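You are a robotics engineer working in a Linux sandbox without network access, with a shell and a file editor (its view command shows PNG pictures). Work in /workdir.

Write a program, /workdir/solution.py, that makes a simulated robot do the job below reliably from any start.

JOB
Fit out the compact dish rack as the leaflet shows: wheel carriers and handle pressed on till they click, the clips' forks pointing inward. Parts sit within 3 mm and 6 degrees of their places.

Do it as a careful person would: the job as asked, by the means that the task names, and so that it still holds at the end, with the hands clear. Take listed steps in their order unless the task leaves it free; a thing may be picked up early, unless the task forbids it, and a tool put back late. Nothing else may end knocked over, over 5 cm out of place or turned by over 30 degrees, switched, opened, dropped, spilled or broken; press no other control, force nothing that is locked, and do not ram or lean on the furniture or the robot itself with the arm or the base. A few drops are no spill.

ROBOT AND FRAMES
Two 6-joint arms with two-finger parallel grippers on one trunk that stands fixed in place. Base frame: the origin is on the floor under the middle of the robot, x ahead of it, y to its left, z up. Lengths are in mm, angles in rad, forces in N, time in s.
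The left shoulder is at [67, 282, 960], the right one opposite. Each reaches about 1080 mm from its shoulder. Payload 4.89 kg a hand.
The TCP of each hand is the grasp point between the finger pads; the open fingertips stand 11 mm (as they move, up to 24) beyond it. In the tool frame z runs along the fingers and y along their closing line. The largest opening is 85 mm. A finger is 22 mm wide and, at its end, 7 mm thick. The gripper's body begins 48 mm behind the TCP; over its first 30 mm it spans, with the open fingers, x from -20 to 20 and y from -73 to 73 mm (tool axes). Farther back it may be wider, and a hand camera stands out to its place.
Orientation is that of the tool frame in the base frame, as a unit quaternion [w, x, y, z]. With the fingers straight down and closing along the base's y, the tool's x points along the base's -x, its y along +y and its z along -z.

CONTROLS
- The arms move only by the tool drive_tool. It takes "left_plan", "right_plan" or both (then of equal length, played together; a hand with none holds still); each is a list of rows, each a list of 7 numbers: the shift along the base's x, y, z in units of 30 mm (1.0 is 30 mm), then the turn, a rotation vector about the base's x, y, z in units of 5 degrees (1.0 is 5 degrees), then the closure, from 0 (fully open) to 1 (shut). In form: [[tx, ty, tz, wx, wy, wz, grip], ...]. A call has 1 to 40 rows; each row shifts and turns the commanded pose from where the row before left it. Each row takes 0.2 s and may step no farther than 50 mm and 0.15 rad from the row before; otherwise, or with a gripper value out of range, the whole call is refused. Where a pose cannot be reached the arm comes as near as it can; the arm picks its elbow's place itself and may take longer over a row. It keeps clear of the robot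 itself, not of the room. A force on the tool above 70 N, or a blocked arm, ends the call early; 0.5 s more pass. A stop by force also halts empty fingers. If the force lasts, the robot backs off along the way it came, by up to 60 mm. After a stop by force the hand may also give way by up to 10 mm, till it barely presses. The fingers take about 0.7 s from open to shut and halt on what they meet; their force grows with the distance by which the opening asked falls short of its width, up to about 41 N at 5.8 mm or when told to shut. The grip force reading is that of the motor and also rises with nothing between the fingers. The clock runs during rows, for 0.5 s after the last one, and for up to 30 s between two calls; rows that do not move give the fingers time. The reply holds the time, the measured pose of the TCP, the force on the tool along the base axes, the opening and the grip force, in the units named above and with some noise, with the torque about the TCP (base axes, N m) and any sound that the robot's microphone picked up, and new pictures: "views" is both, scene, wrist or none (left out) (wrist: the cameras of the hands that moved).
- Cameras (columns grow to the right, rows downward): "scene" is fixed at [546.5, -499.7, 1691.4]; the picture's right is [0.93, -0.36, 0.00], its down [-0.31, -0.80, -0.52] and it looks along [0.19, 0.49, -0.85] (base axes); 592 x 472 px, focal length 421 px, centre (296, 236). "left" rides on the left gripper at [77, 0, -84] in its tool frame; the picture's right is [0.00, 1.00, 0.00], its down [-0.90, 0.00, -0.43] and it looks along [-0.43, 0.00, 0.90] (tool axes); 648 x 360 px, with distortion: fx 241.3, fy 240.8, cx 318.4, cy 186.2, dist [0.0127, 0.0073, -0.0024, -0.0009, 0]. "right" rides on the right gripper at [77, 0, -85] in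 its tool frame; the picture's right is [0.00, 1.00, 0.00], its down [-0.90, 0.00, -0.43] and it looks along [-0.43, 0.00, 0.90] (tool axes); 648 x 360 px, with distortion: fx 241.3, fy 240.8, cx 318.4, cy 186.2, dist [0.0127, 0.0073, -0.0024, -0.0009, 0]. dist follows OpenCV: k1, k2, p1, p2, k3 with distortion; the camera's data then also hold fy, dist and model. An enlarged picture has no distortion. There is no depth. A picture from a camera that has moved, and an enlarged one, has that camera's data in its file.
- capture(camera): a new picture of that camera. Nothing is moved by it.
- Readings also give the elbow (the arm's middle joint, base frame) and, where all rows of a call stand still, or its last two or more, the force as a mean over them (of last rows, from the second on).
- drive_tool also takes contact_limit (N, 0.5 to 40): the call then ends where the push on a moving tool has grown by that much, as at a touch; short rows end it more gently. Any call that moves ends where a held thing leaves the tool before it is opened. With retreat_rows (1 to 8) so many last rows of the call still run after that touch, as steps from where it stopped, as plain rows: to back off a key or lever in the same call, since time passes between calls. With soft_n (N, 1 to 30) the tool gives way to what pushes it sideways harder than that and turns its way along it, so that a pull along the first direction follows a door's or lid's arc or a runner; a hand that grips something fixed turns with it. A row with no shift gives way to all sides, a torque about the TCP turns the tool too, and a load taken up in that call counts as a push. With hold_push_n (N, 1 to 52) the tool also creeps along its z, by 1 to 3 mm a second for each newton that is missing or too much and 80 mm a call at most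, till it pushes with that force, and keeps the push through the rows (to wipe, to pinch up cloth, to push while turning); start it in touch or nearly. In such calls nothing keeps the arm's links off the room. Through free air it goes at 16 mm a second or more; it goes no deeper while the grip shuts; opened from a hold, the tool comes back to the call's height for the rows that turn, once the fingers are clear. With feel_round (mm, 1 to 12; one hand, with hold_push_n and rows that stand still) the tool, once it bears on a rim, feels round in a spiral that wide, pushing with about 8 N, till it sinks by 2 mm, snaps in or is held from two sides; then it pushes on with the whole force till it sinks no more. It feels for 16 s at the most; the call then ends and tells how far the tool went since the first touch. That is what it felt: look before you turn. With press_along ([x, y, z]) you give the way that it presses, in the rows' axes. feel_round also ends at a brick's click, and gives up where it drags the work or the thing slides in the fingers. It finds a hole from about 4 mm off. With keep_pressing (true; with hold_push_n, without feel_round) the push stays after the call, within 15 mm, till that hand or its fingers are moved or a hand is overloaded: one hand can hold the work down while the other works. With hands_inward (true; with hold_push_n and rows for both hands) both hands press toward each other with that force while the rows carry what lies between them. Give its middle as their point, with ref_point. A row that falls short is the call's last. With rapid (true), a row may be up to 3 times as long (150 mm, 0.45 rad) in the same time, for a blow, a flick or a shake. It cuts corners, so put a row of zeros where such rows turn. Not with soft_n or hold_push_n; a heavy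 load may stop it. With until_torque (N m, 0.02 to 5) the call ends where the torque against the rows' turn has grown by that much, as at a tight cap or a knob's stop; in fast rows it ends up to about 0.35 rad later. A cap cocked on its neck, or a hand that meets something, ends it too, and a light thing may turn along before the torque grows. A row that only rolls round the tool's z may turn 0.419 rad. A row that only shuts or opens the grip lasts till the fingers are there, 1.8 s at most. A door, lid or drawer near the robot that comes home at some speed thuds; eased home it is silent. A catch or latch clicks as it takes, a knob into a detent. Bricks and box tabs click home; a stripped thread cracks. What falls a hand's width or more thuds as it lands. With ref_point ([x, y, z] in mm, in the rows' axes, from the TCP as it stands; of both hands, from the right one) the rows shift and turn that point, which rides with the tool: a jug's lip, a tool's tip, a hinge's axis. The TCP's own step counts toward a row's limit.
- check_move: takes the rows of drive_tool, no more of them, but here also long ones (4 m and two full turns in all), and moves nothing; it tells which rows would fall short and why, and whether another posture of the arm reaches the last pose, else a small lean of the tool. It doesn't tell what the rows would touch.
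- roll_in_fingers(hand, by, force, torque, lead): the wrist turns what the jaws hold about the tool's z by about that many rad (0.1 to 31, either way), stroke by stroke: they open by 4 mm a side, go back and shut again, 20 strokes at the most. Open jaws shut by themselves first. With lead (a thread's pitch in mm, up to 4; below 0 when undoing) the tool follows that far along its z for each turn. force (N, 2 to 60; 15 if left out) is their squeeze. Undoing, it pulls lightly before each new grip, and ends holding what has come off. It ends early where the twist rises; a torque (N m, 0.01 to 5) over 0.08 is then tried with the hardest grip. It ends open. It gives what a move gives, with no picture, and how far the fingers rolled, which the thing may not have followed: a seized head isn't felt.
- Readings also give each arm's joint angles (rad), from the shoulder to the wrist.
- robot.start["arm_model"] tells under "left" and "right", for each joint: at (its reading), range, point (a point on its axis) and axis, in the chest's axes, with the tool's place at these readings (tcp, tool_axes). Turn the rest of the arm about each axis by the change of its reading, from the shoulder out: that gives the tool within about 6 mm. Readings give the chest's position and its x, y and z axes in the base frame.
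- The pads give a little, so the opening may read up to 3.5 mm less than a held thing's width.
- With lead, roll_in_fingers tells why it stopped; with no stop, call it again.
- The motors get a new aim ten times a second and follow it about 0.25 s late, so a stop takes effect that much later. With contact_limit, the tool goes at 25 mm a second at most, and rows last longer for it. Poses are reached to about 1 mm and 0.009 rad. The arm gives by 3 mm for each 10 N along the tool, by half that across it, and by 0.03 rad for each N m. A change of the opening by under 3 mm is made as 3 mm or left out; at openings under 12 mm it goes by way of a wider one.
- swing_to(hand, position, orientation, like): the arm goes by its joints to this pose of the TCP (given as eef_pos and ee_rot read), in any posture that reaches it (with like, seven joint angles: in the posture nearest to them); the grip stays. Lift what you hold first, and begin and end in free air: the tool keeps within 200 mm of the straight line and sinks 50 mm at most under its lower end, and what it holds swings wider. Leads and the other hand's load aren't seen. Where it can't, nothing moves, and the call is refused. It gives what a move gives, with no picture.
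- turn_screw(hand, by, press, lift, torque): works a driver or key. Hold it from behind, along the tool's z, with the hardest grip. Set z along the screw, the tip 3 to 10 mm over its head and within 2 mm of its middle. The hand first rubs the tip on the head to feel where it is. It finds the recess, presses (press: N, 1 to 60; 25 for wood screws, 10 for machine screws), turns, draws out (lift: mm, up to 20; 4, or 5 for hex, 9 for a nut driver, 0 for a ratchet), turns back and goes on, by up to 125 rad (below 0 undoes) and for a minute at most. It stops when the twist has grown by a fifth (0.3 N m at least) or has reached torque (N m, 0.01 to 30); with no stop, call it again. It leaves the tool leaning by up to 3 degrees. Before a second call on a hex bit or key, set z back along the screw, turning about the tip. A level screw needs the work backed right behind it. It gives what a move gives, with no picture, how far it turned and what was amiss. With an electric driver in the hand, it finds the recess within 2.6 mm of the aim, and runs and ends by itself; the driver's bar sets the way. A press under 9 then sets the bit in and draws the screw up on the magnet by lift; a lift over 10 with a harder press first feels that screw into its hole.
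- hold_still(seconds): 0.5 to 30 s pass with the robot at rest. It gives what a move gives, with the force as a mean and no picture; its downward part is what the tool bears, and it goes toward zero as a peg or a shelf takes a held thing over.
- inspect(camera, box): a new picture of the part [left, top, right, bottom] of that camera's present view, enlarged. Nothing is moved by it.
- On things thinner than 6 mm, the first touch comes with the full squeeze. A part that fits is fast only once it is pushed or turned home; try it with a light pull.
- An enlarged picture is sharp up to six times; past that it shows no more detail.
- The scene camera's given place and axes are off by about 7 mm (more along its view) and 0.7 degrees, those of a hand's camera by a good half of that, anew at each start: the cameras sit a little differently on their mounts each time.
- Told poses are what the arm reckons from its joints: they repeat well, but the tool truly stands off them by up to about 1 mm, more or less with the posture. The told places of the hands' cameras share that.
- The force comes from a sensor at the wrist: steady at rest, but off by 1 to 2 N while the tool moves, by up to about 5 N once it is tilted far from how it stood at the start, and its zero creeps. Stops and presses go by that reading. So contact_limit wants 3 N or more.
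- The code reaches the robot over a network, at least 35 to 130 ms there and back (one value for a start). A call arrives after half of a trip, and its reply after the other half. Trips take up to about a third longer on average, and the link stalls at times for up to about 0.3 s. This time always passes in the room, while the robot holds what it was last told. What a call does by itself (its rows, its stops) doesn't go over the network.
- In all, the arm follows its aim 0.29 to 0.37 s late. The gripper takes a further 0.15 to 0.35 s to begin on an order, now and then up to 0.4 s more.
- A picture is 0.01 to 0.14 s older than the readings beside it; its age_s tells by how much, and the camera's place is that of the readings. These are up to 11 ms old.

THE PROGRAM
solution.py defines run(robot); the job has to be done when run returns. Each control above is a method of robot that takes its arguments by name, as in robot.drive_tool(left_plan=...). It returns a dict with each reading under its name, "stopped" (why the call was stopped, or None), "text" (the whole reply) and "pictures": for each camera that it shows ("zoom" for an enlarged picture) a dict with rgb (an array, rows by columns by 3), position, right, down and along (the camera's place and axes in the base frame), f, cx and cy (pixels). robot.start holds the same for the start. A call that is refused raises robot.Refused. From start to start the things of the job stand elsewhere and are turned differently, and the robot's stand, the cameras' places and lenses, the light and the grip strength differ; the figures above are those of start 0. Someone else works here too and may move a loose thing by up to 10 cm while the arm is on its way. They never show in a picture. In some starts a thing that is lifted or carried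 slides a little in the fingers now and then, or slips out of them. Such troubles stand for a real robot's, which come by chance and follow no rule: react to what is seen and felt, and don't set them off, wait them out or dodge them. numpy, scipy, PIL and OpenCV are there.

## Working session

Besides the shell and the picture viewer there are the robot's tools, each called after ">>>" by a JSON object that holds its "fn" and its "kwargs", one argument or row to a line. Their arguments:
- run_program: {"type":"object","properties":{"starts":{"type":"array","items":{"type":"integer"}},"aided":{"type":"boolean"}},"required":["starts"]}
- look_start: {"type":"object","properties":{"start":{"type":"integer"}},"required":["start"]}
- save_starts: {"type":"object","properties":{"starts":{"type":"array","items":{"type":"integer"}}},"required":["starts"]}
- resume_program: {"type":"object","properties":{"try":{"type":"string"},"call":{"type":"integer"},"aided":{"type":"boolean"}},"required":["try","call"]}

Start 0 reads:
time: 0.0
left_eef_pos: [595.5, 314.1, 1033.4]
left_ee_rot: [0.0, 0.0, 1.0, 0.0]
left_wrist_force: [0.0, 0.0, 0.0]
left_moment: [0.0, 0.0, 0.0]
left_width: 85.2
left_gripper_force: 0.1
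left_joint angles: [-0.054, 0.122, 0.0, 1.724, 1.847, 1.571, -0.054]
left_elbow: [112.0, 416.0, 1382.1]
right_eef_pos: [532.6, -174.3, 1066.3]
right_ee_rot: [0.001, 0.001, 1.0, 0.001]
right_wrist_force: [0.0, 0.0, 0.0]
right_moment: [0.0, 0.0, 0.0]
right_width: 85.2
right_gripper_force: 0.1
right_joint angles: [0.225, 0.072, 0.0, 1.693, 1.768, 1.571, 0.227]
right_elbow: [88.0, -405.9, 1384.0]
chest position: [-0.0, 0.1, 960.1]
chest axes: [[1.0, -0.0004, 0.0], [0.0004, 1.0, 0.0], [0.0, 0.0, 1.0]]
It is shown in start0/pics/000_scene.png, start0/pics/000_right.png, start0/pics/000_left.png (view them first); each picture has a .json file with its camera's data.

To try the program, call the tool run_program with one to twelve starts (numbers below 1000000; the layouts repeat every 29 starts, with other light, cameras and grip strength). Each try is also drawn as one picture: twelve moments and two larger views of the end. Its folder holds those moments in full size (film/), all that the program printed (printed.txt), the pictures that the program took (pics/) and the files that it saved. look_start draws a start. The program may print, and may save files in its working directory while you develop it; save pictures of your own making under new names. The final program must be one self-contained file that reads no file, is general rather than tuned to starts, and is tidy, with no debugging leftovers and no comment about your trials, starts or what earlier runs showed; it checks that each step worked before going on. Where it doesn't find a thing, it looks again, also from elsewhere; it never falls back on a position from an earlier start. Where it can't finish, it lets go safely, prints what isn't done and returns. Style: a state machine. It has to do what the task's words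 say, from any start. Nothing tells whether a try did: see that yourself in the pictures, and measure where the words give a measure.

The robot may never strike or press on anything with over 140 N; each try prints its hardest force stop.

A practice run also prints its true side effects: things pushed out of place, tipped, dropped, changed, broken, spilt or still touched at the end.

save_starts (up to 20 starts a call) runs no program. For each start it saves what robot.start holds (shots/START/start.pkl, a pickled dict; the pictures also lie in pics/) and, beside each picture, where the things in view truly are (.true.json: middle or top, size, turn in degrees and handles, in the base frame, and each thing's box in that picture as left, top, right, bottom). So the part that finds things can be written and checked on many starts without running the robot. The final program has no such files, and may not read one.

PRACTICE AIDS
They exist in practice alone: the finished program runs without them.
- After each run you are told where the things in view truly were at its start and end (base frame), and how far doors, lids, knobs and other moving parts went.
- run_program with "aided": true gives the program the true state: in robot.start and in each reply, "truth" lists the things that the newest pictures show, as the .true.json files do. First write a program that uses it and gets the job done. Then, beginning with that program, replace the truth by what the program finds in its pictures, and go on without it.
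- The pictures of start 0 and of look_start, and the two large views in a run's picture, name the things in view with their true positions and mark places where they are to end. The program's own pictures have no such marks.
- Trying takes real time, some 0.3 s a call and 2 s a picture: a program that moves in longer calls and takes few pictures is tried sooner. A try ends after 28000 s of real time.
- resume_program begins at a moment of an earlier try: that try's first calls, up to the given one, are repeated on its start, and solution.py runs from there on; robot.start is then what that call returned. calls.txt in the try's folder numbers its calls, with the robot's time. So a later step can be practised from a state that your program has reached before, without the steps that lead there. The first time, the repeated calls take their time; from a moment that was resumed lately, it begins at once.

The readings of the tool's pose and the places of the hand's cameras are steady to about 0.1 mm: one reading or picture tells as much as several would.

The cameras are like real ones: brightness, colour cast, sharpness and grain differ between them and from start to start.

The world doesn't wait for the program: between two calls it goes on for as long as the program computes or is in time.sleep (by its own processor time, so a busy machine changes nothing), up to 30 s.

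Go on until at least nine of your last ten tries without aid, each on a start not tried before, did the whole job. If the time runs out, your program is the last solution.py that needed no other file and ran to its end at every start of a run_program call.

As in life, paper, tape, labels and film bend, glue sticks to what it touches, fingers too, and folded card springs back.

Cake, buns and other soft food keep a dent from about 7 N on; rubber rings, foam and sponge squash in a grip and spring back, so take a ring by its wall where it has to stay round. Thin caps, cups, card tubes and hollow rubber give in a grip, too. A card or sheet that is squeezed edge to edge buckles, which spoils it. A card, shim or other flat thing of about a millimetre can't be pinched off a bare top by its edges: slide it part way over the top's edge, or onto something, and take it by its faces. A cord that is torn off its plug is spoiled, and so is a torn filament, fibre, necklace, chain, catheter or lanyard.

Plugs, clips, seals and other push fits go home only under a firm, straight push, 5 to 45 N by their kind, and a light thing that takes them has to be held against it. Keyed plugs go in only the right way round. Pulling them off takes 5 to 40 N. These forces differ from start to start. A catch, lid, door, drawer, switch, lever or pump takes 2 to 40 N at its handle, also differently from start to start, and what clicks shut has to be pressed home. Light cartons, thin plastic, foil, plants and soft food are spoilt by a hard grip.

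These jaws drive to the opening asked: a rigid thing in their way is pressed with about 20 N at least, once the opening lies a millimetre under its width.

```bash
cd /workdir; ls -laR . | head -50; cat start0/pics/*.json; nproc; free -g; python3 -c "import cv2, scipy, numpy, PIL; print(cv2.__version__, scipy.__version__, numpy.__version__, PIL.__version__)"; python3 --version
```

```text
.:
total 16
drwxr-xr-x  4 agent agent 4096 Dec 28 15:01 .
drwxr-xr-x 22 root  root  4096 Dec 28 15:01 ..
drwxr-xr-x  2 agent agent 4096 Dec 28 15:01 pics
drwxr-xr-x  3 agent agent 4096 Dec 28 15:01 start0

./pics:
total 8
drwxr-xr-x 2 agent agent 4096 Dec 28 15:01 .
drwxr-xr-x 4 agent agent 4096 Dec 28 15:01 ..

./start0:
total 12
drwxr-xr-x 3 agent agent 4096 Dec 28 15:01 .
drwxr-xr-x 4 agent agent 4096 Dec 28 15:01 ..
drwxr-xr-x 2 agent agent 4096 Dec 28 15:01 pics

./start0/pics:
total 1128
drwxr-xr-x 2 agent agent   4096 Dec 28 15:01 .
drwxr-xr-x 3 agent agent   4096 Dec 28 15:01 ..
-rw-r--r-- 1 agent agent    274 Jan  1  1970 000_left.json
-rw-r--r-- 1 agent agent 326714 Jan  1  1970 000_left.png
-rw-r--r-- 1 agent agent    273 Jan  1  1970 000_right.json
-rw-r--r-- 1 agent agent 317051 Jan  1  1970 000_right.png
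-rw-r--r-- 1 agent agent    197 Jan  1  1970 000_scene.json
-rw-r--r-- 1 agent agent 487313 Jan  1  1970 000_scene.png
{"position": [518.3, 313.6, 1117.5], "right": [0.0015, 1.0, -0.0001], "down": [0.9027, -0.0014, 0.4304], "along": [0.4304, -0.0007, -0.9027], "f": 241.3, "cx": 318.4, "cy": 186.2, "fy": 240.8, "dist": [0.0127, 0.0073, -0.0024, -0.0009, 0], "model": "radial", "age_s": 0.039}{"position": [455.4, -173.4, 1149.7], "right": [0.0028, 1.0, 0.0012], "down": [0.9018, -0.003, 0.4321], "along": [0.4321, -0.0001, -0.9018], "f": 241.3, "cx": 318.4, "cy": 186.2, "fy": 240.8, "dist": [0.0127, 0.0073, -0.0024, -0.0009, 0], "model": "radial", "age_s": 0.016}{"position": [546.5, -499.7, 1691.4], "right": [0.9327, -0.3607, 0.0], "down": [-0.3079, -0.7962, -0.5208], "along": [0.1879, 0.4858, -0.8537], "f": 421.4, "cx": 296.0, "cy": 236.0, "age_s": 0.035}2
               total        used        free      shared  buff/cache   available
Mem:               3           0           3           0           0           3
Swap:              0           0           0
4.12.0 1.16.1 2.3.5 12.3.0
Python 3.13.15
```

View /workdir/start0/pics/000_scene.png

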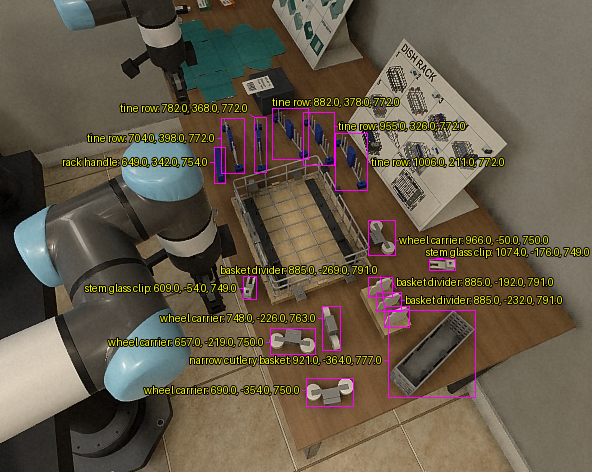

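View /workdir/start0/pics/000_right.png

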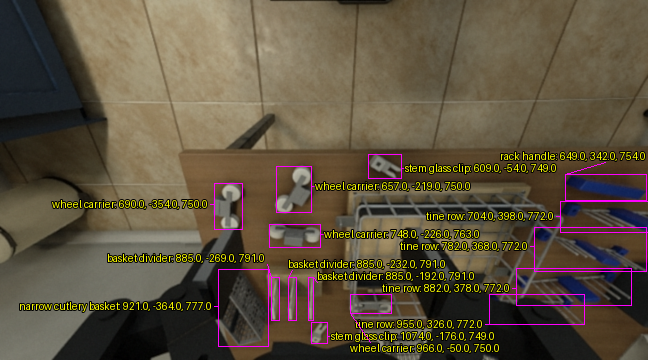

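View /workdir/start0/pics/000_left.png

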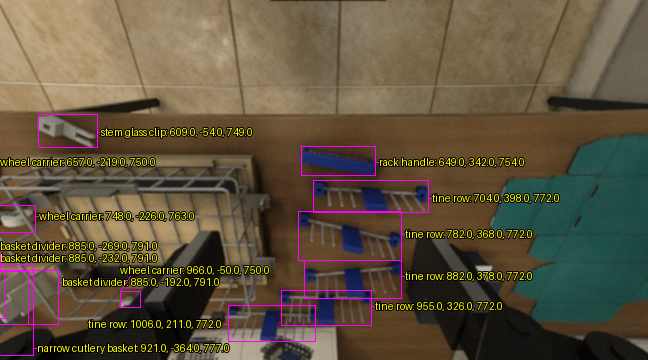

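>>> {"fn": "save_starts", "kwargs": {
  "starts": [0,1,2,3,4,5,6,7,8,9,10,11,12,13,14,15,16,17,18,19]
}}

```text
shots/0: start.pkl, pics/000_scene.true.json, pics/000_right.true.json, pics/000_left.true.json
shots/1: start.pkl, pics/000_scene.true.json, pics/000_right.true.json, pics/000_left.true.json
shots/2: start.pkl, pics/000_scene.true.json, pics/000_right.true.json, pics/000_left.true.json
shots/3: start.pkl, pics/000_scene.true.json, pics/000_right.true.json, pics/000_left.true.json
shots/4: start.pkl, pics/000_scene.true.json, pics/000_right.true.json, pics/000_left.true.json
shots/5: start.pkl, pics/000_scene.true.json, pics/000_right.true.json, pics/000_left.true.json
shots/6: start.pkl, pics/000_scene.true.json, pics/000_right.true.json, pics/000_left.true.json
shots/7: start.pkl, pics/000_scene.true.json, pics/000_right.true.json, pics/000_left.true.json
shots/8: start.pkl, pics/000_scene.true.json, pics/000_right.true.json, pics/000_left.true.json
shots/9: start.pkl, pics/000_scene.true.json, pics/000_right.true.json, pics/000_left.true.json
shots/10: start.pkl, pics/000_scene.true.json, pics/000_right.true.json, pics/000_left.true.json
shots/11: start.pkl, pics/000_scene.true.json, pics/000_right.true.json, pics/000_left.true.json
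shots/12: start.pkl, pics/000_scene.true.json, pics/000_right.true.json, pics/000_left.true.json
shots/13: start.pkl, pics/000_scene.true.json, pics/000_right.true.json, pics/000_left.true.json
shots/14: start.pkl, pics/000_scene.true.json, pics/000_right.true.json, pics/000_left.true.json
shots/15: start.pkl, pics/000_scene.true.json, pics/000_right.true.json, pics/000_left.true.json
shots/16: start.pkl, pics/000_scene.true.json, pics/000_right.true.json, pics/000_left.true.json
shots/17: start.pkl, pics/000_scene.true.json, pics/000_right.true.json, pics/000_left.true.json
shots/18: start.pkl, pics/000_scene.true.json, pics/000_right.true.json, pics/000_left.true.json
shots/19: start.pkl, pics/000_scene.true.json, pics/000_right.true.json, pics/000_left.true.json
```

>>> {"fn": "look_start", "kwargs": {
  "start": 1
}}

```text
time: 0.0
left_eef_pos: [609.4, 242.9, 1046.3]
left_ee_rot: [-0.001, 0.0, 1.0, -0.001]
left_wrist_force: [0.0, 0.0, 0.0]
left_moment: [0.0, 0.0, 0.0]
left_width: 85.3
left_gripper_force: 0.0
left_joint angles: [0.077, 0.188, 0.0, 1.611, 1.799, 1.569, 0.075]
left_elbow: [139.1, 407.1, 1378.1]
right_eef_pos: [516.0, -218.8, 1068.6]
right_ee_rot: [0.0, 0.0, 1.0, 0.0]
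right_wrist_force: [0.0, 0.0, 0.0]
right_moment: [0.0, 0.0, 0.0]
right_width: 85.3
right_gripper_force: 0.0
right_joint angles: [0.143, -0.01, 0.0, 1.773, 1.763, 1.571, 0.143]
right_elbow: [54.0, -414.0, 1385.0]
chest position: [0.1, 0.1, 960.0]
chest axes: [[1.0, -0.0004, 0.0], [0.0004, 1.0, 0.0], [0.0, 0.0, 1.0]]
pictures: runs/002_start1/pics/000_scene.png, runs/002_start1/pics/000_right.png, runs/002_start1/pics/000_left.png
```

```bash
cd /workdir; ls -R shots/0 runs; cat shots/0/pics/000_scene.true.json; echo; python3 -c "
import pickle
d=pickle.load(open('shots/0/start.pkl','rb'))
for k,v in d.items():
    if k=='pictures':
        for c,p in v.items(): print(c,{a:(b.shape if a=='rgb' else b) for a,b in p.items()})
    else: print(k,':',v)
"
```

```text
runs:
002_start1

runs/002_start1:
pics

runs/002_start1/pics:
000_left.json
000_left.png
000_right.json
000_right.png
000_scene.json
000_scene.png

shots/0:
pics
start.pkl

shots/0/pics:
000_left.json
000_left.png
000_left.true.json
000_right.json
000_right.png
000_right.true.json
000_scene.json
000_scene.png
000_scene.true.json
{"time_s": 0.0, "things": [{"name": "tine row", "centre": [704.0, 398.0, 772.0], "size": [24.0, 186.0, 64.0], "yaw": -4.0, "tilt": 0, "foot_top_z": [740.0, 804.0], "box": [221, 118, 244, 173]}, {"name": "tine row", "centre": [782.0, 368.0, 772.0], "size": [24.0, 186.0, 64.0], "yaw": 165.0, "tilt": 0, "foot_top_z": [740.0, 804.0], "box": [254, 117, 266, 172]}, {"name": "tine row", "centre": [1006.0, 211.0, 772.0], "size": [24.0, 186.0, 64.0], "yaw": -3.0, "tilt": 0, "foot_top_z": [740.0, 804.0], "box": [335, 133, 367, 190]}, {"name": "tine row", "centre": [882.0, 378.0, 772.0], "size": [24.0, 186.0, 64.0], "yaw": 7.0, "tilt": 0, "foot_top_z": [740.0, 804.0], "box": [272, 108, 308, 159]},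 {"name": "tine row", "centre": [955.0, 326.0, 772.0], "size": [24.0, 186.0, 64.0], "yaw": 179.0, "tilt": 0, "foot_top_z": [740.0, 804.0], "box": [303, 112, 334, 165]}, {"name": "narrow cutlery basket", "centre": [921.0, -364.0, 777.0], "size": [58.0, 190.0, 75.0], "yaw": 109.0, "tilt": 0, "foot_top_z": [740.0, 815.0], "box": [388, 310, 475, 397]}, {"name": "basket divider", "centre": [885.0, -192.0, 791.0], "size": [51.0, 6.0, 92.0], "yaw": 0.0, "tilt": 2, "foot_top_z": [745.0, 837.0], "box": [368, 277, 392, 297]}, {"name": "basket divider", "centre": [885.0, -232.0, 791.0], "size": [51.0, 6.0, 92.0], "yaw": 0.0, "tilt": 2, "foot_top_z": [745.0, 837.0], "box": [376, 292, 401, 311]}, {"name": "basket divider", "centre": [885.0, -269.0, 791.0], "size": [51.0, 6.0, 92.0], "yaw": 0.0, "tilt": 2, "foot_top_z": [745.0, 837.0], "box": [384, 306, 409, 327]}, {"name": "stem glass clip", "centre": [609.0, -54.0, 749.0], "size": [20.0, 60.0, 18.0], "yaw": 150.0, "tilt": 0, "foot_top_z": [740.0, 758.0], "box": [243, 276, 256, 299]}, {"name": "stem glass clip", "centre": [1074.0, -176.0, 749.0], "size": [20.0, 60.0, 18.0], "yaw": -117.0, "tilt": 0, "foot_top_z": [740.0, 758.0], "box": [429, 259, 455, 270]}, {"name": "wheel carrier", "centre": [657.0, -219.0, 750.0], "size": [20.0, 101.0, 46.0], "yaw": -121.0, "tilt": 90, "foot_top_z": [740.0, 760.0], "box": [270, 328, 315, 354]}, {"name": "wheel carrier", "centre": [690.0, -354.0, 750.0], "size": [20.0, 101.0, 46.0], "yaw": 78.0, "tilt": 90, "foot_top_z": [740.0, 760.0], "box": [306, 378, 353, 406]}, {"name": "wheel carrier", "centre": [966.0, -50.0, 750.0], "size": [20.0, 101.0, 46.0], "yaw": -2.0, "tilt": 90, "foot_top_z": [740.0, 760.0], "box": [368, 220, 395, 255]}, {"name": "wheel carrier", "centre": [748.0, -226.0, 763.0], "size":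 [20.0, 101.0, 46.0], "yaw": -8.0, "tilt": 0, "foot_top_z": [740.0, 786.0], "box": [322, 306, 340, 350]}, {"name": "rack handle", "centre": [649.0, 342.0, 754.0], "size": [110.0, 18.0, 28.0], "yaw": -101.0, "tilt": 0, "foot_top_z": [740.0, 768.0], "box": [214, 147, 225, 183]}]}
stopped : None
text : time: 0.0
left_eef_pos: [595.5, 314.1, 1033.4]
left_ee_rot: [0.0, 0.0, 1.0, 0.0]
left_wrist_force: [0.0, 0.0, 0.0]
left_moment: [0.0, 0.0, 0.0]
left_width: 85.2
left_gripper_force: 0.1
left_joint angles: [-0.054, 0.122, 0.0, 1.724, 1.847, 1.571, -0.054]
left_elbow: [112.0, 416.0, 1382.1]
right_eef_pos: [532.6, -174.3, 1066.3]
right_ee_rot: [0.001, 0.001, 1.0, 0.001]
right_wrist_force: [0.0, 0.0, 0.0]
right_moment: [0.0, 0.0, 0.0]
right_width: 85.2
right_gripper_force: 0.1
right_joint angles: [0.225, 0.072, 0.0, 1.693, 1.768, 1.571, 0.227]
right_elbow: [88.0, -405.9, 1384.0]
chest position: [-0.0, 0.1, 960.1]
chest axes: [[1.0, -0.0004, 0.0], [0.0004, 1.0, 0.0], [0.0, 0.0, 1.0]]
time : 0.0
left_eef_pos : [595.5, 314.1, 1033.4]
left_ee_rot : [0.0, 0.0, 1.0, 0.0]
left_wrist_force : [0.0, 0.0, 0.0]
left_moment : [0.0, 0.0, 0.0]
left_width : 85.2
left_gripper_force : 0.1
left_joint angles : [-0.054, 0.122, 0.0, 1.724, 1.847, 1.571, -0.054]
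left_elbow : [112.0, 416.0, 1382.1]
right_eef_pos : [532.6, -174.3, 1066.3]
right_ee_rot : [0.001, 0.001, 1.0, 0.001]
right_wrist_force : [0.0, 0.0, 0.0]
right_moment : [0.0, 0.0, 0.0]
right_width : 85.2
right_gripper_force : 0.1
right_joint angles : [0.225, 0.072, 0.0, 1.693, 1.768, 1.571, 0.227]
right_elbow : [88.0, -405.9, 1384.0]
chest position : [-0.0, 0.1, 960.1]
chest axes : [[1.0, -0.0004, 0.0], [0.0004, 1.0, 0.0], [0.0, 0.0, 1.0]]
scene {'position': array([ 546.5, -499.7, 1691.4]), 'right': array([ 0.9327, -0.3607,  0.    ]), 'down': array([-0.3079, -0.7962, -0.5208]), 'along': array([ 0.1879,  0.4858, -0.8537]), 'f': 421.4, 'cx': 296.0, 'cy': 236.0, 'age_s': 0.035, 'rgb': (472, 592, 3)}
right {'position': array([ 455.4, -173.4, 1149.7]), 'right': array([0.0028, 1.    , 0.0012]), 'down': array([ 0.9018, -0.003 ,  0.4321]), 'along': array([ 4.321e-01, -1.000e-04, -9.018e-01]), 'f': 241.3, 'cx': 318.4, 'cy': 186.2, 'fy': 240.8, 'dist': array([ 0.0127,  0.0073, -0.0024, -0.0009,  0.    ]), 'model': 'radial', 'age_s': 0.016, 'rgb': (360, 648, 3)}
left {'position': array([ 518.3,  313.6, 1117.5]), 'right': array([ 1.5e-03,  1.0e+00, -1.0e-04]), 'down': array([ 0.9027, -0.0014,  0.4304]), 'along': array([ 4.304e-01, -7.000e-04, -9.027e-01]), 'f': 241.3, 'cx': 318.4, 'cy': 186.2, 'fy': 240.8, 'dist': array([ 0.0127,  0.0073, -0.0024, -0.0009,  0.    ]), 'model': 'radial', 'age_s': 0.039, 'rgb': (360, 648, 3)}
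arm_model : {'left': {'at': [-0.05358, 0.122, 0.0, 1.72421, 1.84656, 1.57045, -0.05376], 'range': [[-2.96706, 2.96706], [-1.65806, 1.95477], [0.0, 0.0], [0.03491, 2.86234], [-1.15192, 4.76475], [-2.96706, 2.96706], [-3.05433, 3.05433]], 'point': [[60.0, 420.0, 0.0], [67.4, 282.2, 0.0], [67.4, 282.2, 0.0], [112.0, 415.8, 421.8], [488.7, 436.0, 315.3], [495.5, 309.2, 315.3], [595.4, 314.5, 215.3]], 'axis': [[0.0, 0.0, -1.0], [-0.0536, 0.9986, 0.0], [0.0, 0.0, 0.0], [-0.0536, 0.9986, 0.0], [0.0536, -0.9986, 0.0], [0.9986, 0.0536, 0.0005], [-0.0005, 0.0004, 1.0]], 'slides': [False, False, False, False, False, False, False], 'tcp': [595.5, 314.4, 73.3], 'tool_axes': [[-1.0, 0.0002, -0.0005], [0.0002, 1.0, -0.0004], [0.0005, -0.0004, -1.0]]}, 'right': {'at': [0.22515, 0.07208, 0.0, 1.69314, 1.76802, 1.57027, 0.22637], 'range': [[-2.96706, 2.96706], [-1.65806, 1.95477], [0.0, 0.0], [0.03491, 2.86234], [-1.15192, 4.76475], [-2.96706, 2.96706], [-3.05433, 3.05433]], 'point': [[60.0, -420.0, 0.0], [29.2, -285.5, 0.0], [29.2, -285.5, 0.0], [88.3, -406.3, 423.9], [463.2, -320.5, 348.1], [434.8, -196.7, 348.1], [532.6, -174.2, 248.4]], 'axis': [[0.0, 0.0, 1.0], [-0.2233, 0.9748, 0.0], [0.0, 0.0, 0.0], [-0.2233, 0.9748, 0.0], [0.2233, -0.9748, 0.0], [-0.9747, -0.2233, -0.0027], [0.0025, 0.0011, -1.0]], 'slides': [False, False, False, False, False, False, False], 'tcp': [532.9, -174.1, 106.4], 'tool_axes': [[-1.0, 0.0012, -0.0025], [0.0012, 1.0, 0.0011], [0.0025, 0.0011, -1.0]]}}
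```

View /workdir/runs/002_start1/pics/000_scene.png

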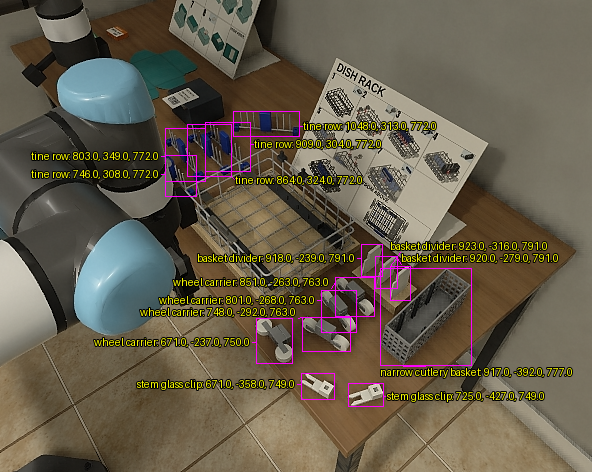

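```bash
cd /workdir; cat > solution.py <<'EOF'
def run(robot):
    def z(cam, box):
        r = robot.inspect(camera=cam, box=box)
        p = r['pictures']['zoom']
        print(box, p['rgb'].shape, {k: v for k, v in p.items() if k != 'rgb'})
        return r
    r = z('scene', [340, 30, 520, 230])
    print(r['text'])
    z('scene', [360, 40, 450, 130])
    z('scene', [410, 70, 500, 160])
    z('scene', [345, 100, 435, 190])
    z('scene', [390, 130, 480, 220])
    z('scene', [220, 150, 380, 310])
    z('scene', [220, 150, 320, 230])
    z('scene', [270, 230, 370, 310])
    z('scene', [260, 300, 360, 410])
    z('scene', [360, 260, 480, 400])
    z('scene', [210, 100, 370, 200])
EOF
python3 - <<'EOF'
from PIL import Image
ims=[Image.open(f'/workdir/shots/{i}/pics/000_scene.png') for i in range(20)]
for k in range(0,20,6):
    W=Image.new('RGB',(592*3,472*2))
    for j,im in enumerate(ims[k:k+6]): W.paste(im,(592*(j%3),472*(j//3)))
    W.save(f'/workdir/pics/m{k}.png')
EOF
```

```text
(no output)
```

>>> {"fn": "run_program", "kwargs": {
  "starts": [0],
  "aided": true
}}

```text
start 0: the program ran to its end; ended at 1 s after 11 calls; force stops 0; side effects: none; picture: runs/003_start0/film.png
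truly, at the start (base frame, mm): tine row middle [704.0, 398.0, 772.0], turned -4.0 degrees; tine row middle [782.0, 368.0, 772.0], turned 165.0 degrees; tine row middle [1006.0, 211.0, 772.0], turned -3.0 degrees; tine row middle [882.0, 378.0, 772.0], turned 7.0 degrees; tine row middle [955.0, 326.0, 772.0], turned 179.0 degrees; narrow cutlery basket middle [921.0, -364.0, 777.0], turned 109.0 degrees; basket divider middle [885.0, -192.0, 791.0], turned 0.0 degrees; basket divider middle [885.0, -232.0, 791.0], turned 0.0 degrees; basket divider middle [885.0, -269.0, 791.0], turned 0.0 degrees; stem glass clip middle [609.0, -54.0, 749.0], turned 150.0 degrees; stem glass clip middle [1074.0, -176.0, 749.0], turned -117.0 degrees; wheel carrier middle [657.0, -219.0, 750.0], turned -121.0 degrees; wheel carrier middle [690.0, -354.0, 750.0], turned 78.0 degrees; wheel carrier middle [966.0, -50.0, 750.0], turned -2.0 degrees; wheel carrier middle [748.0, -226.0, 763.0], turned -8.0 degrees; rack handle middle [649.0, 342.0, 754.0], turned -101.0 degrees
truly, at the end (base frame, mm): tine row middle [704.0, 398.0, 772.0], turned -4.0 degrees; tine row middle [782.0, 368.0, 772.0], turned 165.0 degrees; tine row middle [1006.0, 211.0, 772.0], turned -3.0 degrees; tine row middle [882.0, 378.0, 772.0], turned 7.0 degrees; tine row middle [955.0, 326.0, 772.0], turned 179.0 degrees; narrow cutlery basket middle [921.0, -364.0, 777.0], turned 109.0 degrees; basket divider middle [885.0, -192.0, 791.0], turned 0.0 degrees; basket divider middle [885.0, -232.0, 791.0], turned 0.0 degrees; basket divider middle [885.0, -269.0, 791.0], turned 0.0 degrees; stem glass clip middle [609.0, -54.0, 749.0], turned 150.0 degrees; stem glass clip middle [1074.0, -176.0, 749.0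], turned -117.0 degrees; wheel carrier middle [657.0, -219.0, 750.0], turned -121.0 degrees; wheel carrier middle [690.0, -354.0, 750.0], turned 78.0 degrees; wheel carrier middle [966.0, -50.0, 750.0], turned -2.0 degrees; wheel carrier middle [748.0, -226.0, 763.0], turned -8.0 degrees; rack handle middle [649.0, 342.0, 754.0], turned -101.0 degrees
0.8537]), 'f': 2210.1, 'cx': -275.6, 'cy': 1027.9, 'age_s': 0.038}
[410, 70, 500, 160] (472, 592, 3) {'position': array([ 546.5, -499.7, 1691.4]), 'right': array([ 0.9327, -0.3607,  0.    ]), 'down': array([-0.3079, -0.7962, -0.5208]), 'along': array([ 0.1879,  0.4858, -0.8537]), 'f': 2210.1, 'cx': -537.9, 'cy': 870.6, 'age_s': 0.015}
[345, 100, 435, 190] (472, 592, 3) {'position': array([ 546.5, -499.7, 1691.4]), 'right': array([ 0.9327, -0.3607,  0.    ]), 'down': array([-0.3079, -0.7962, -0.5208]), 'along': array([ 0.1879,  0.4858, -0.8537]), 'f': 2210.1, 'cx': -197.0, 'cy': 713.2, 'age_s': 0.015}
[390, 130, 480, 220] (472, 592, 3) {'position': array([ 546.5, -499.7, 1691.4]), 'right': array([ 0.9327, -0.3607,  0.    ]), 'down': array([-0.3079, -0.7962, -0.5208]), 'along': array([ 0.1879,  0.4858, -0.8537]), 'f': 2210.1, 'cx': -433.0, 'cy': 555.9, 'age_s': 0.038}
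[220, 150, 380, 310] (472, 592, 3) {'position': array([ 546.5, -499.7, 1691.4]), 'right': array([ 0.9327, -0.3607,  0.    ]), 'down': array([-0.3079, -0.7962, -0.5208]), 'along': array([ 0.1879,  0.4858, -0.8537]), 'f': 1243.2, 'cx': 284.2, 'cy': 253.7, 'age_s': 0.038}
[220, 150, 320, 230] (472, 592, 3) {'position': array([ 546.5, -499.7, 1691.4]), 'right': array([ 0.9327, -0.3607,  0.    ]), 'down': array([-0.3079, -0.7962, -0.5208]), 'along': array([ 0.1879,  0.4858, -0.8537]), 'f': 2486.3, 'cx': 449.4, 'cy': 507.4, 'age_s': 0.038}
[270, 230, 370, 310] (472, 592, 3) {'position': array([ 546.5, -499.7, 1691.4]), 'right': array([ 0.9327, -0.3607,  0.    ]), 'down': array([-0.3079, -0.7962, -0.5208]), 'along': array([ 0.1879,  0.4858, -0.8537]), 'f': 2486.3, 'cx': 154.4, 'cy': 35.4, 'age_s': 0.038}
[260, 300, 360, 410] (472, 592, 3) {'position': array([ 546.5, -499.7, 1691.4]), 'right': array([ 0.9327, -0.3607,  0.    ]), 'down': array([-0.3079, -0.7962, -0.5208]), 'along': array([ 0.1879,  0.4858, -0.8537]), 'f': 1808.2, 'cx': 235.9, 'cy': -274.6, 'age_s': 0.037}
[360, 260, 480, 400] (472, 592, 3) {'position': array([ 546.5, -499.7, 1691.4]), 'right': array([ 0.9327, -0.3607,  0.    ]), 'down': array([-0.3079, -0.7962, -0.5208]), 'along': array([ 0.1879,  0.4858, -0.8537]), 'f': 1420.8, 'cx': -122.1, 'cy': -80.9, 'age_s': 0.037}
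[210, 100, 370, 200] (472, 592, 3) {'position': array([ 546.5, -499.7, 1691.4]), 'right': array([ 0.9327, -0.3607,  0.    ]), 'down': array([-0.3079, -0.7962, -0.5208]), 'along': array([ 0.1879,  0.4858, -0.8537]), 'f': 1559.2, 'cx': 318.2, 'cy': 554.2, 'age_s': 0.037}
```

View /workdir/pics/m0.png

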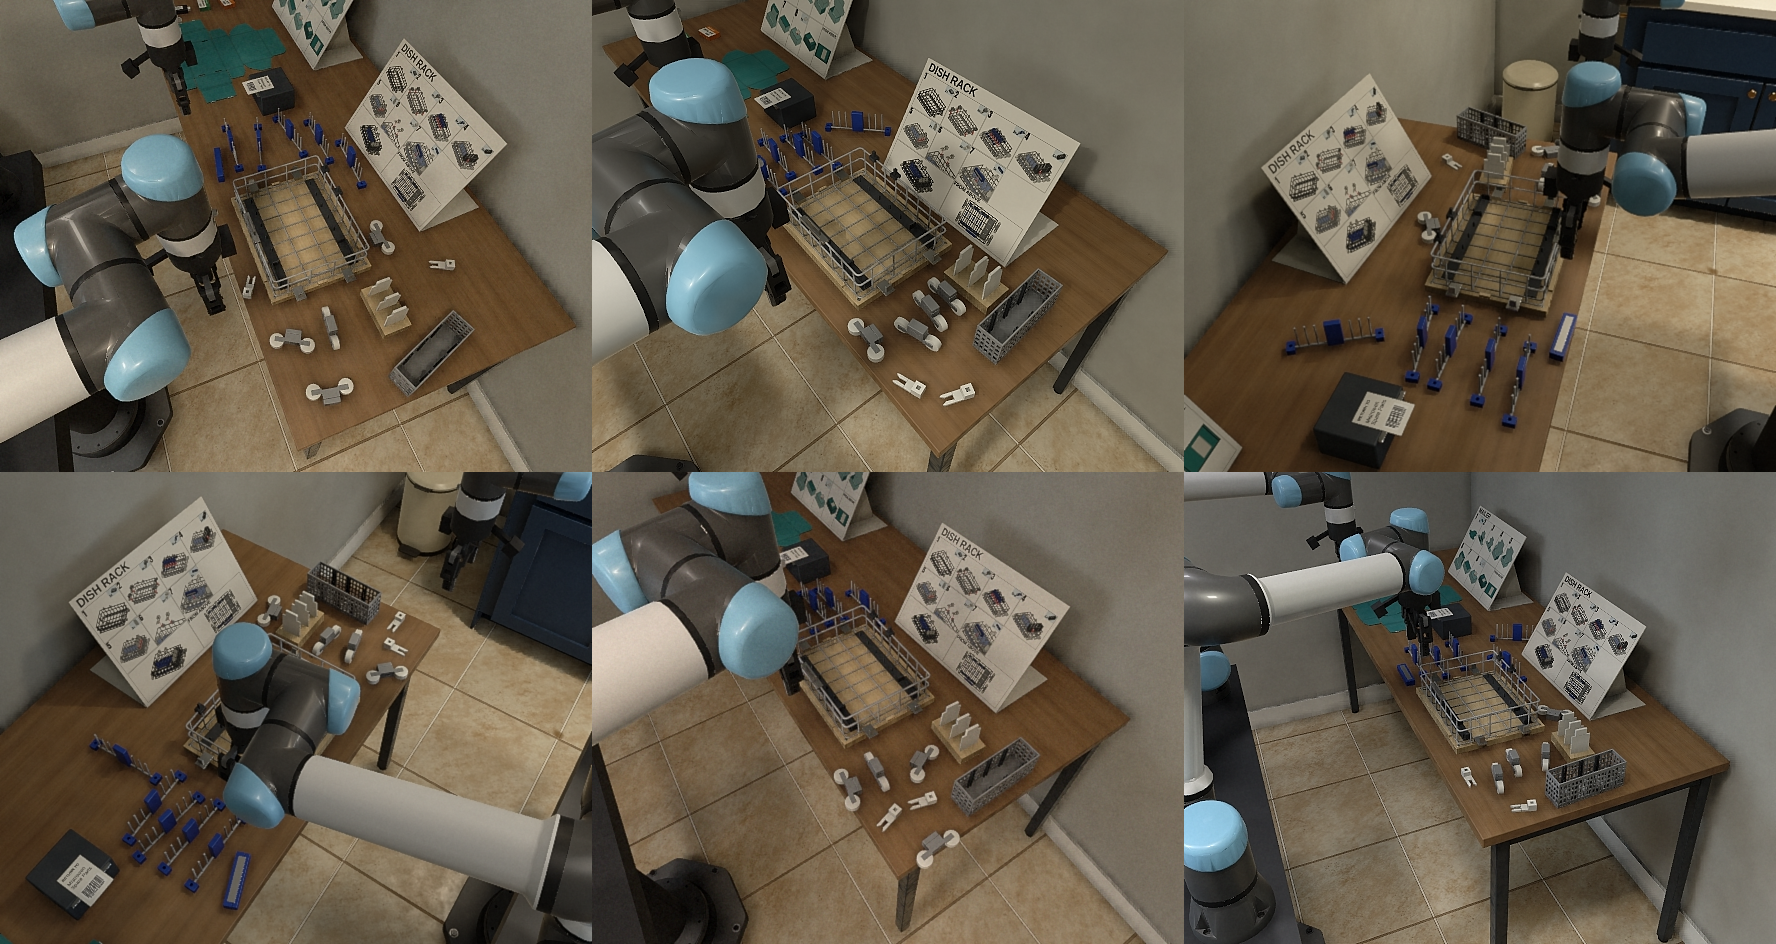

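```bash
cd /workdir; ls runs/003_start0 runs/003_start0/pics; cat runs/003_start0/calls.txt; head -c 2500 runs/003_start0/printed.txt
```

```text
runs/003_start0:
calls.txt
film
film.png
pics
printed.txt
solution.py

runs/003_start0/pics:
000_left.json
000_left.png
000_right.json
000_right.png
000_scene.json
000_scene.png
001_zoom.json
001_zoom.png
002_zoom.json
002_zoom.png
003_zoom.json
003_zoom.png
004_zoom.json
004_zoom.png
005_zoom.json
005_zoom.png
006_zoom.json
006_zoom.png
007_zoom.json
007_zoom.png
008_zoom.json
008_zoom.png
009_zoom.json
009_zoom.png
010_zoom.json
010_zoom.png
011_zoom.json
011_zoom.png
1 0.1 s inspect
2 0.2 s inspect
3 0.3 s inspect
4 0.4 s inspect
5 0.5 s inspect
6 0.6 s inspect
7 0.7 s inspect
8 0.8 s inspect
9 0.9 s inspect
10 1.0 s inspect
11 1.1 s inspect
[340, 30, 520, 230] (472, 592, 3) {'position': array([ 546.5, -499.7, 1691.4]), 'right': array([ 0.9327, -0.3607,  0.    ]), 'down': array([-0.3079, -0.7962, -0.5208]), 'along': array([ 0.1879,  0.4858, -0.8537]), 'f': 994.5, 'cx': -20.2, 'cy': 486.2, 'age_s': 0.015}
2.36 times; it has an f, cx and cy of its own
[360, 40, 450, 130] (472, 592, 3) {'position': array([ 546.5, -499.7, 1691.4]), 'right': array([ 0.9327, -0.3607,  0.    ]), 'down': array([-0.3079, -0.7962, -0.5208]), 'along': array([ 0.1879,  0.4858, -0.8537]), 'f': 2210.1, 'cx': -275.6, 'cy': 1027.9, 'age_s': 0.038}
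[410, 70, 500, 160] (472, 592, 3) {'position': array([ 546.5, -499.7, 1691.4]), 'right': array([ 0.9327, -0.3607,  0.    ]), 'down': array([-0.3079, -0.7962, -0.5208]), 'along': array([ 0.1879,  0.4858, -0.8537]), 'f': 2210.1, 'cx': -537.9, 'cy': 870.6, 'age_s': 0.015}
[345, 100, 435, 190] (472, 592, 3) {'position': array([ 546.5, -499.7, 1691.4]), 'right': array([ 0.9327, -0.3607,  0.    ]), 'down': array([-0.3079, -0.7962, -0.5208]), 'along': array([ 0.1879,  0.4858, -0.8537]), 'f': 2210.1, 'cx': -197.0, 'cy': 713.2, 'age_s': 0.015}
[390, 130, 480, 220] (472, 592, 3) {'position': array([ 546.5, -499.7, 1691.4]), 'right': array([ 0.9327, -0.3607,  0.    ]), 'down': array([-0.3079, -0.7962, -0.5208]), 'along': array([ 0.1879,  0.4858, -0.8537]), 'f': 2210.1, 'cx': -433.0, 'cy': 555.9, 'age_s': 0.038}
[220, 150, 380, 310] (472, 592, 3) {'position': array([ 546.5, -499.7, 1691.4]), 'right': array([ 0.9327, -0.3607,  0.    ]), 'down': array([-0.3079, -0.7962, -0.5208]), 'along': array([ 0.1879,  0.4858, -0.8537]), 'f': 1243.2, 'cx': 284.2, 'cy': 253.7, 'age_s': 0.038}
[220, 150, 320, 230] (472, 592, 3) {'position': array([ 546.5, -499.7, 1691.4]), 'right': array([ 0.9327, -0.3607,  0.    ]), 'down': array([-0.3079, -0.7962, -0.5208]), 'along': array([ 0.1879,  0.4858, -0.8537]), 'f': 2486.3, 'cx': 449.4, 'cy': 507.4, 'age_s': 0.038}
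[270, 230, 370, 310] (472, 592, 3) {'position': array([ 546.5, -499.7, 1691.4]), 'right': array([ 0.9327, -0.3607,  0.    ]), 'down': array([-0.3079, -0.7962, -0.5208]), 'along': array([ 0.1879,  0.4858, -0.8537]), 'f': 2486.3, 'cx': 154.4, 'cy': 35.4, 'age_s': 0.038}
[260, 300, 360, 410] (472, 592, 3) {'position': array([ 546.5, -499.7, 1691.4]), 'right': array([ 0.9327, -0.3607,  0.    ]), 'down': array([-0.3079, -0.7962, -0.5208]), 'along': array([ 0.1879,  0.4858, -0.8537]), 'f': 1808.2, 'cx': 235.9, 'cy': -274.6, 'age_s': 0.037}
[360, 260, 480, 400] (4
```

View /workdir/runs/003_start0/film.png

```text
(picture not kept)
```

```bash
cd /workdir; cat > mont.py <<'EOF'
import sys
from PIL import Image
def mont(files, out, cols=3, scale=1.0):
    ims=[Image.open(f).convert('RGB') for f in files]
    w=int(max(i.width for i in ims)*scale); h=int(max(i.height for i in ims)*scale)
    rows=(len(ims)+cols-1)//cols
    W=Image.new('RGB',(w*cols,h*rows))
    for j,im in enumerate(ims):
        if scale!=1: im=im.resize((int(im.width*scale),int(im.height*scale)),Image.LANCZOS)
        W.paste(im,(w*(j%cols),h*(j//cols)))
    W.save(out)
if __name__=='__main__':
    mont(sys.argv[4:], sys.argv[1], int(sys.argv[2]), float(sys.argv[3]))
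EOF
python3 mont.py pics/a.png 2 1 runs/003_start0/pics/00[2-5]_zoom.png; python3 mont.py pics/b.png 3 1 runs/003_start0/pics/00[6-9]_zoom.png runs/003_start0/pics/01*_zoom.png
```

```text
(no output)
```

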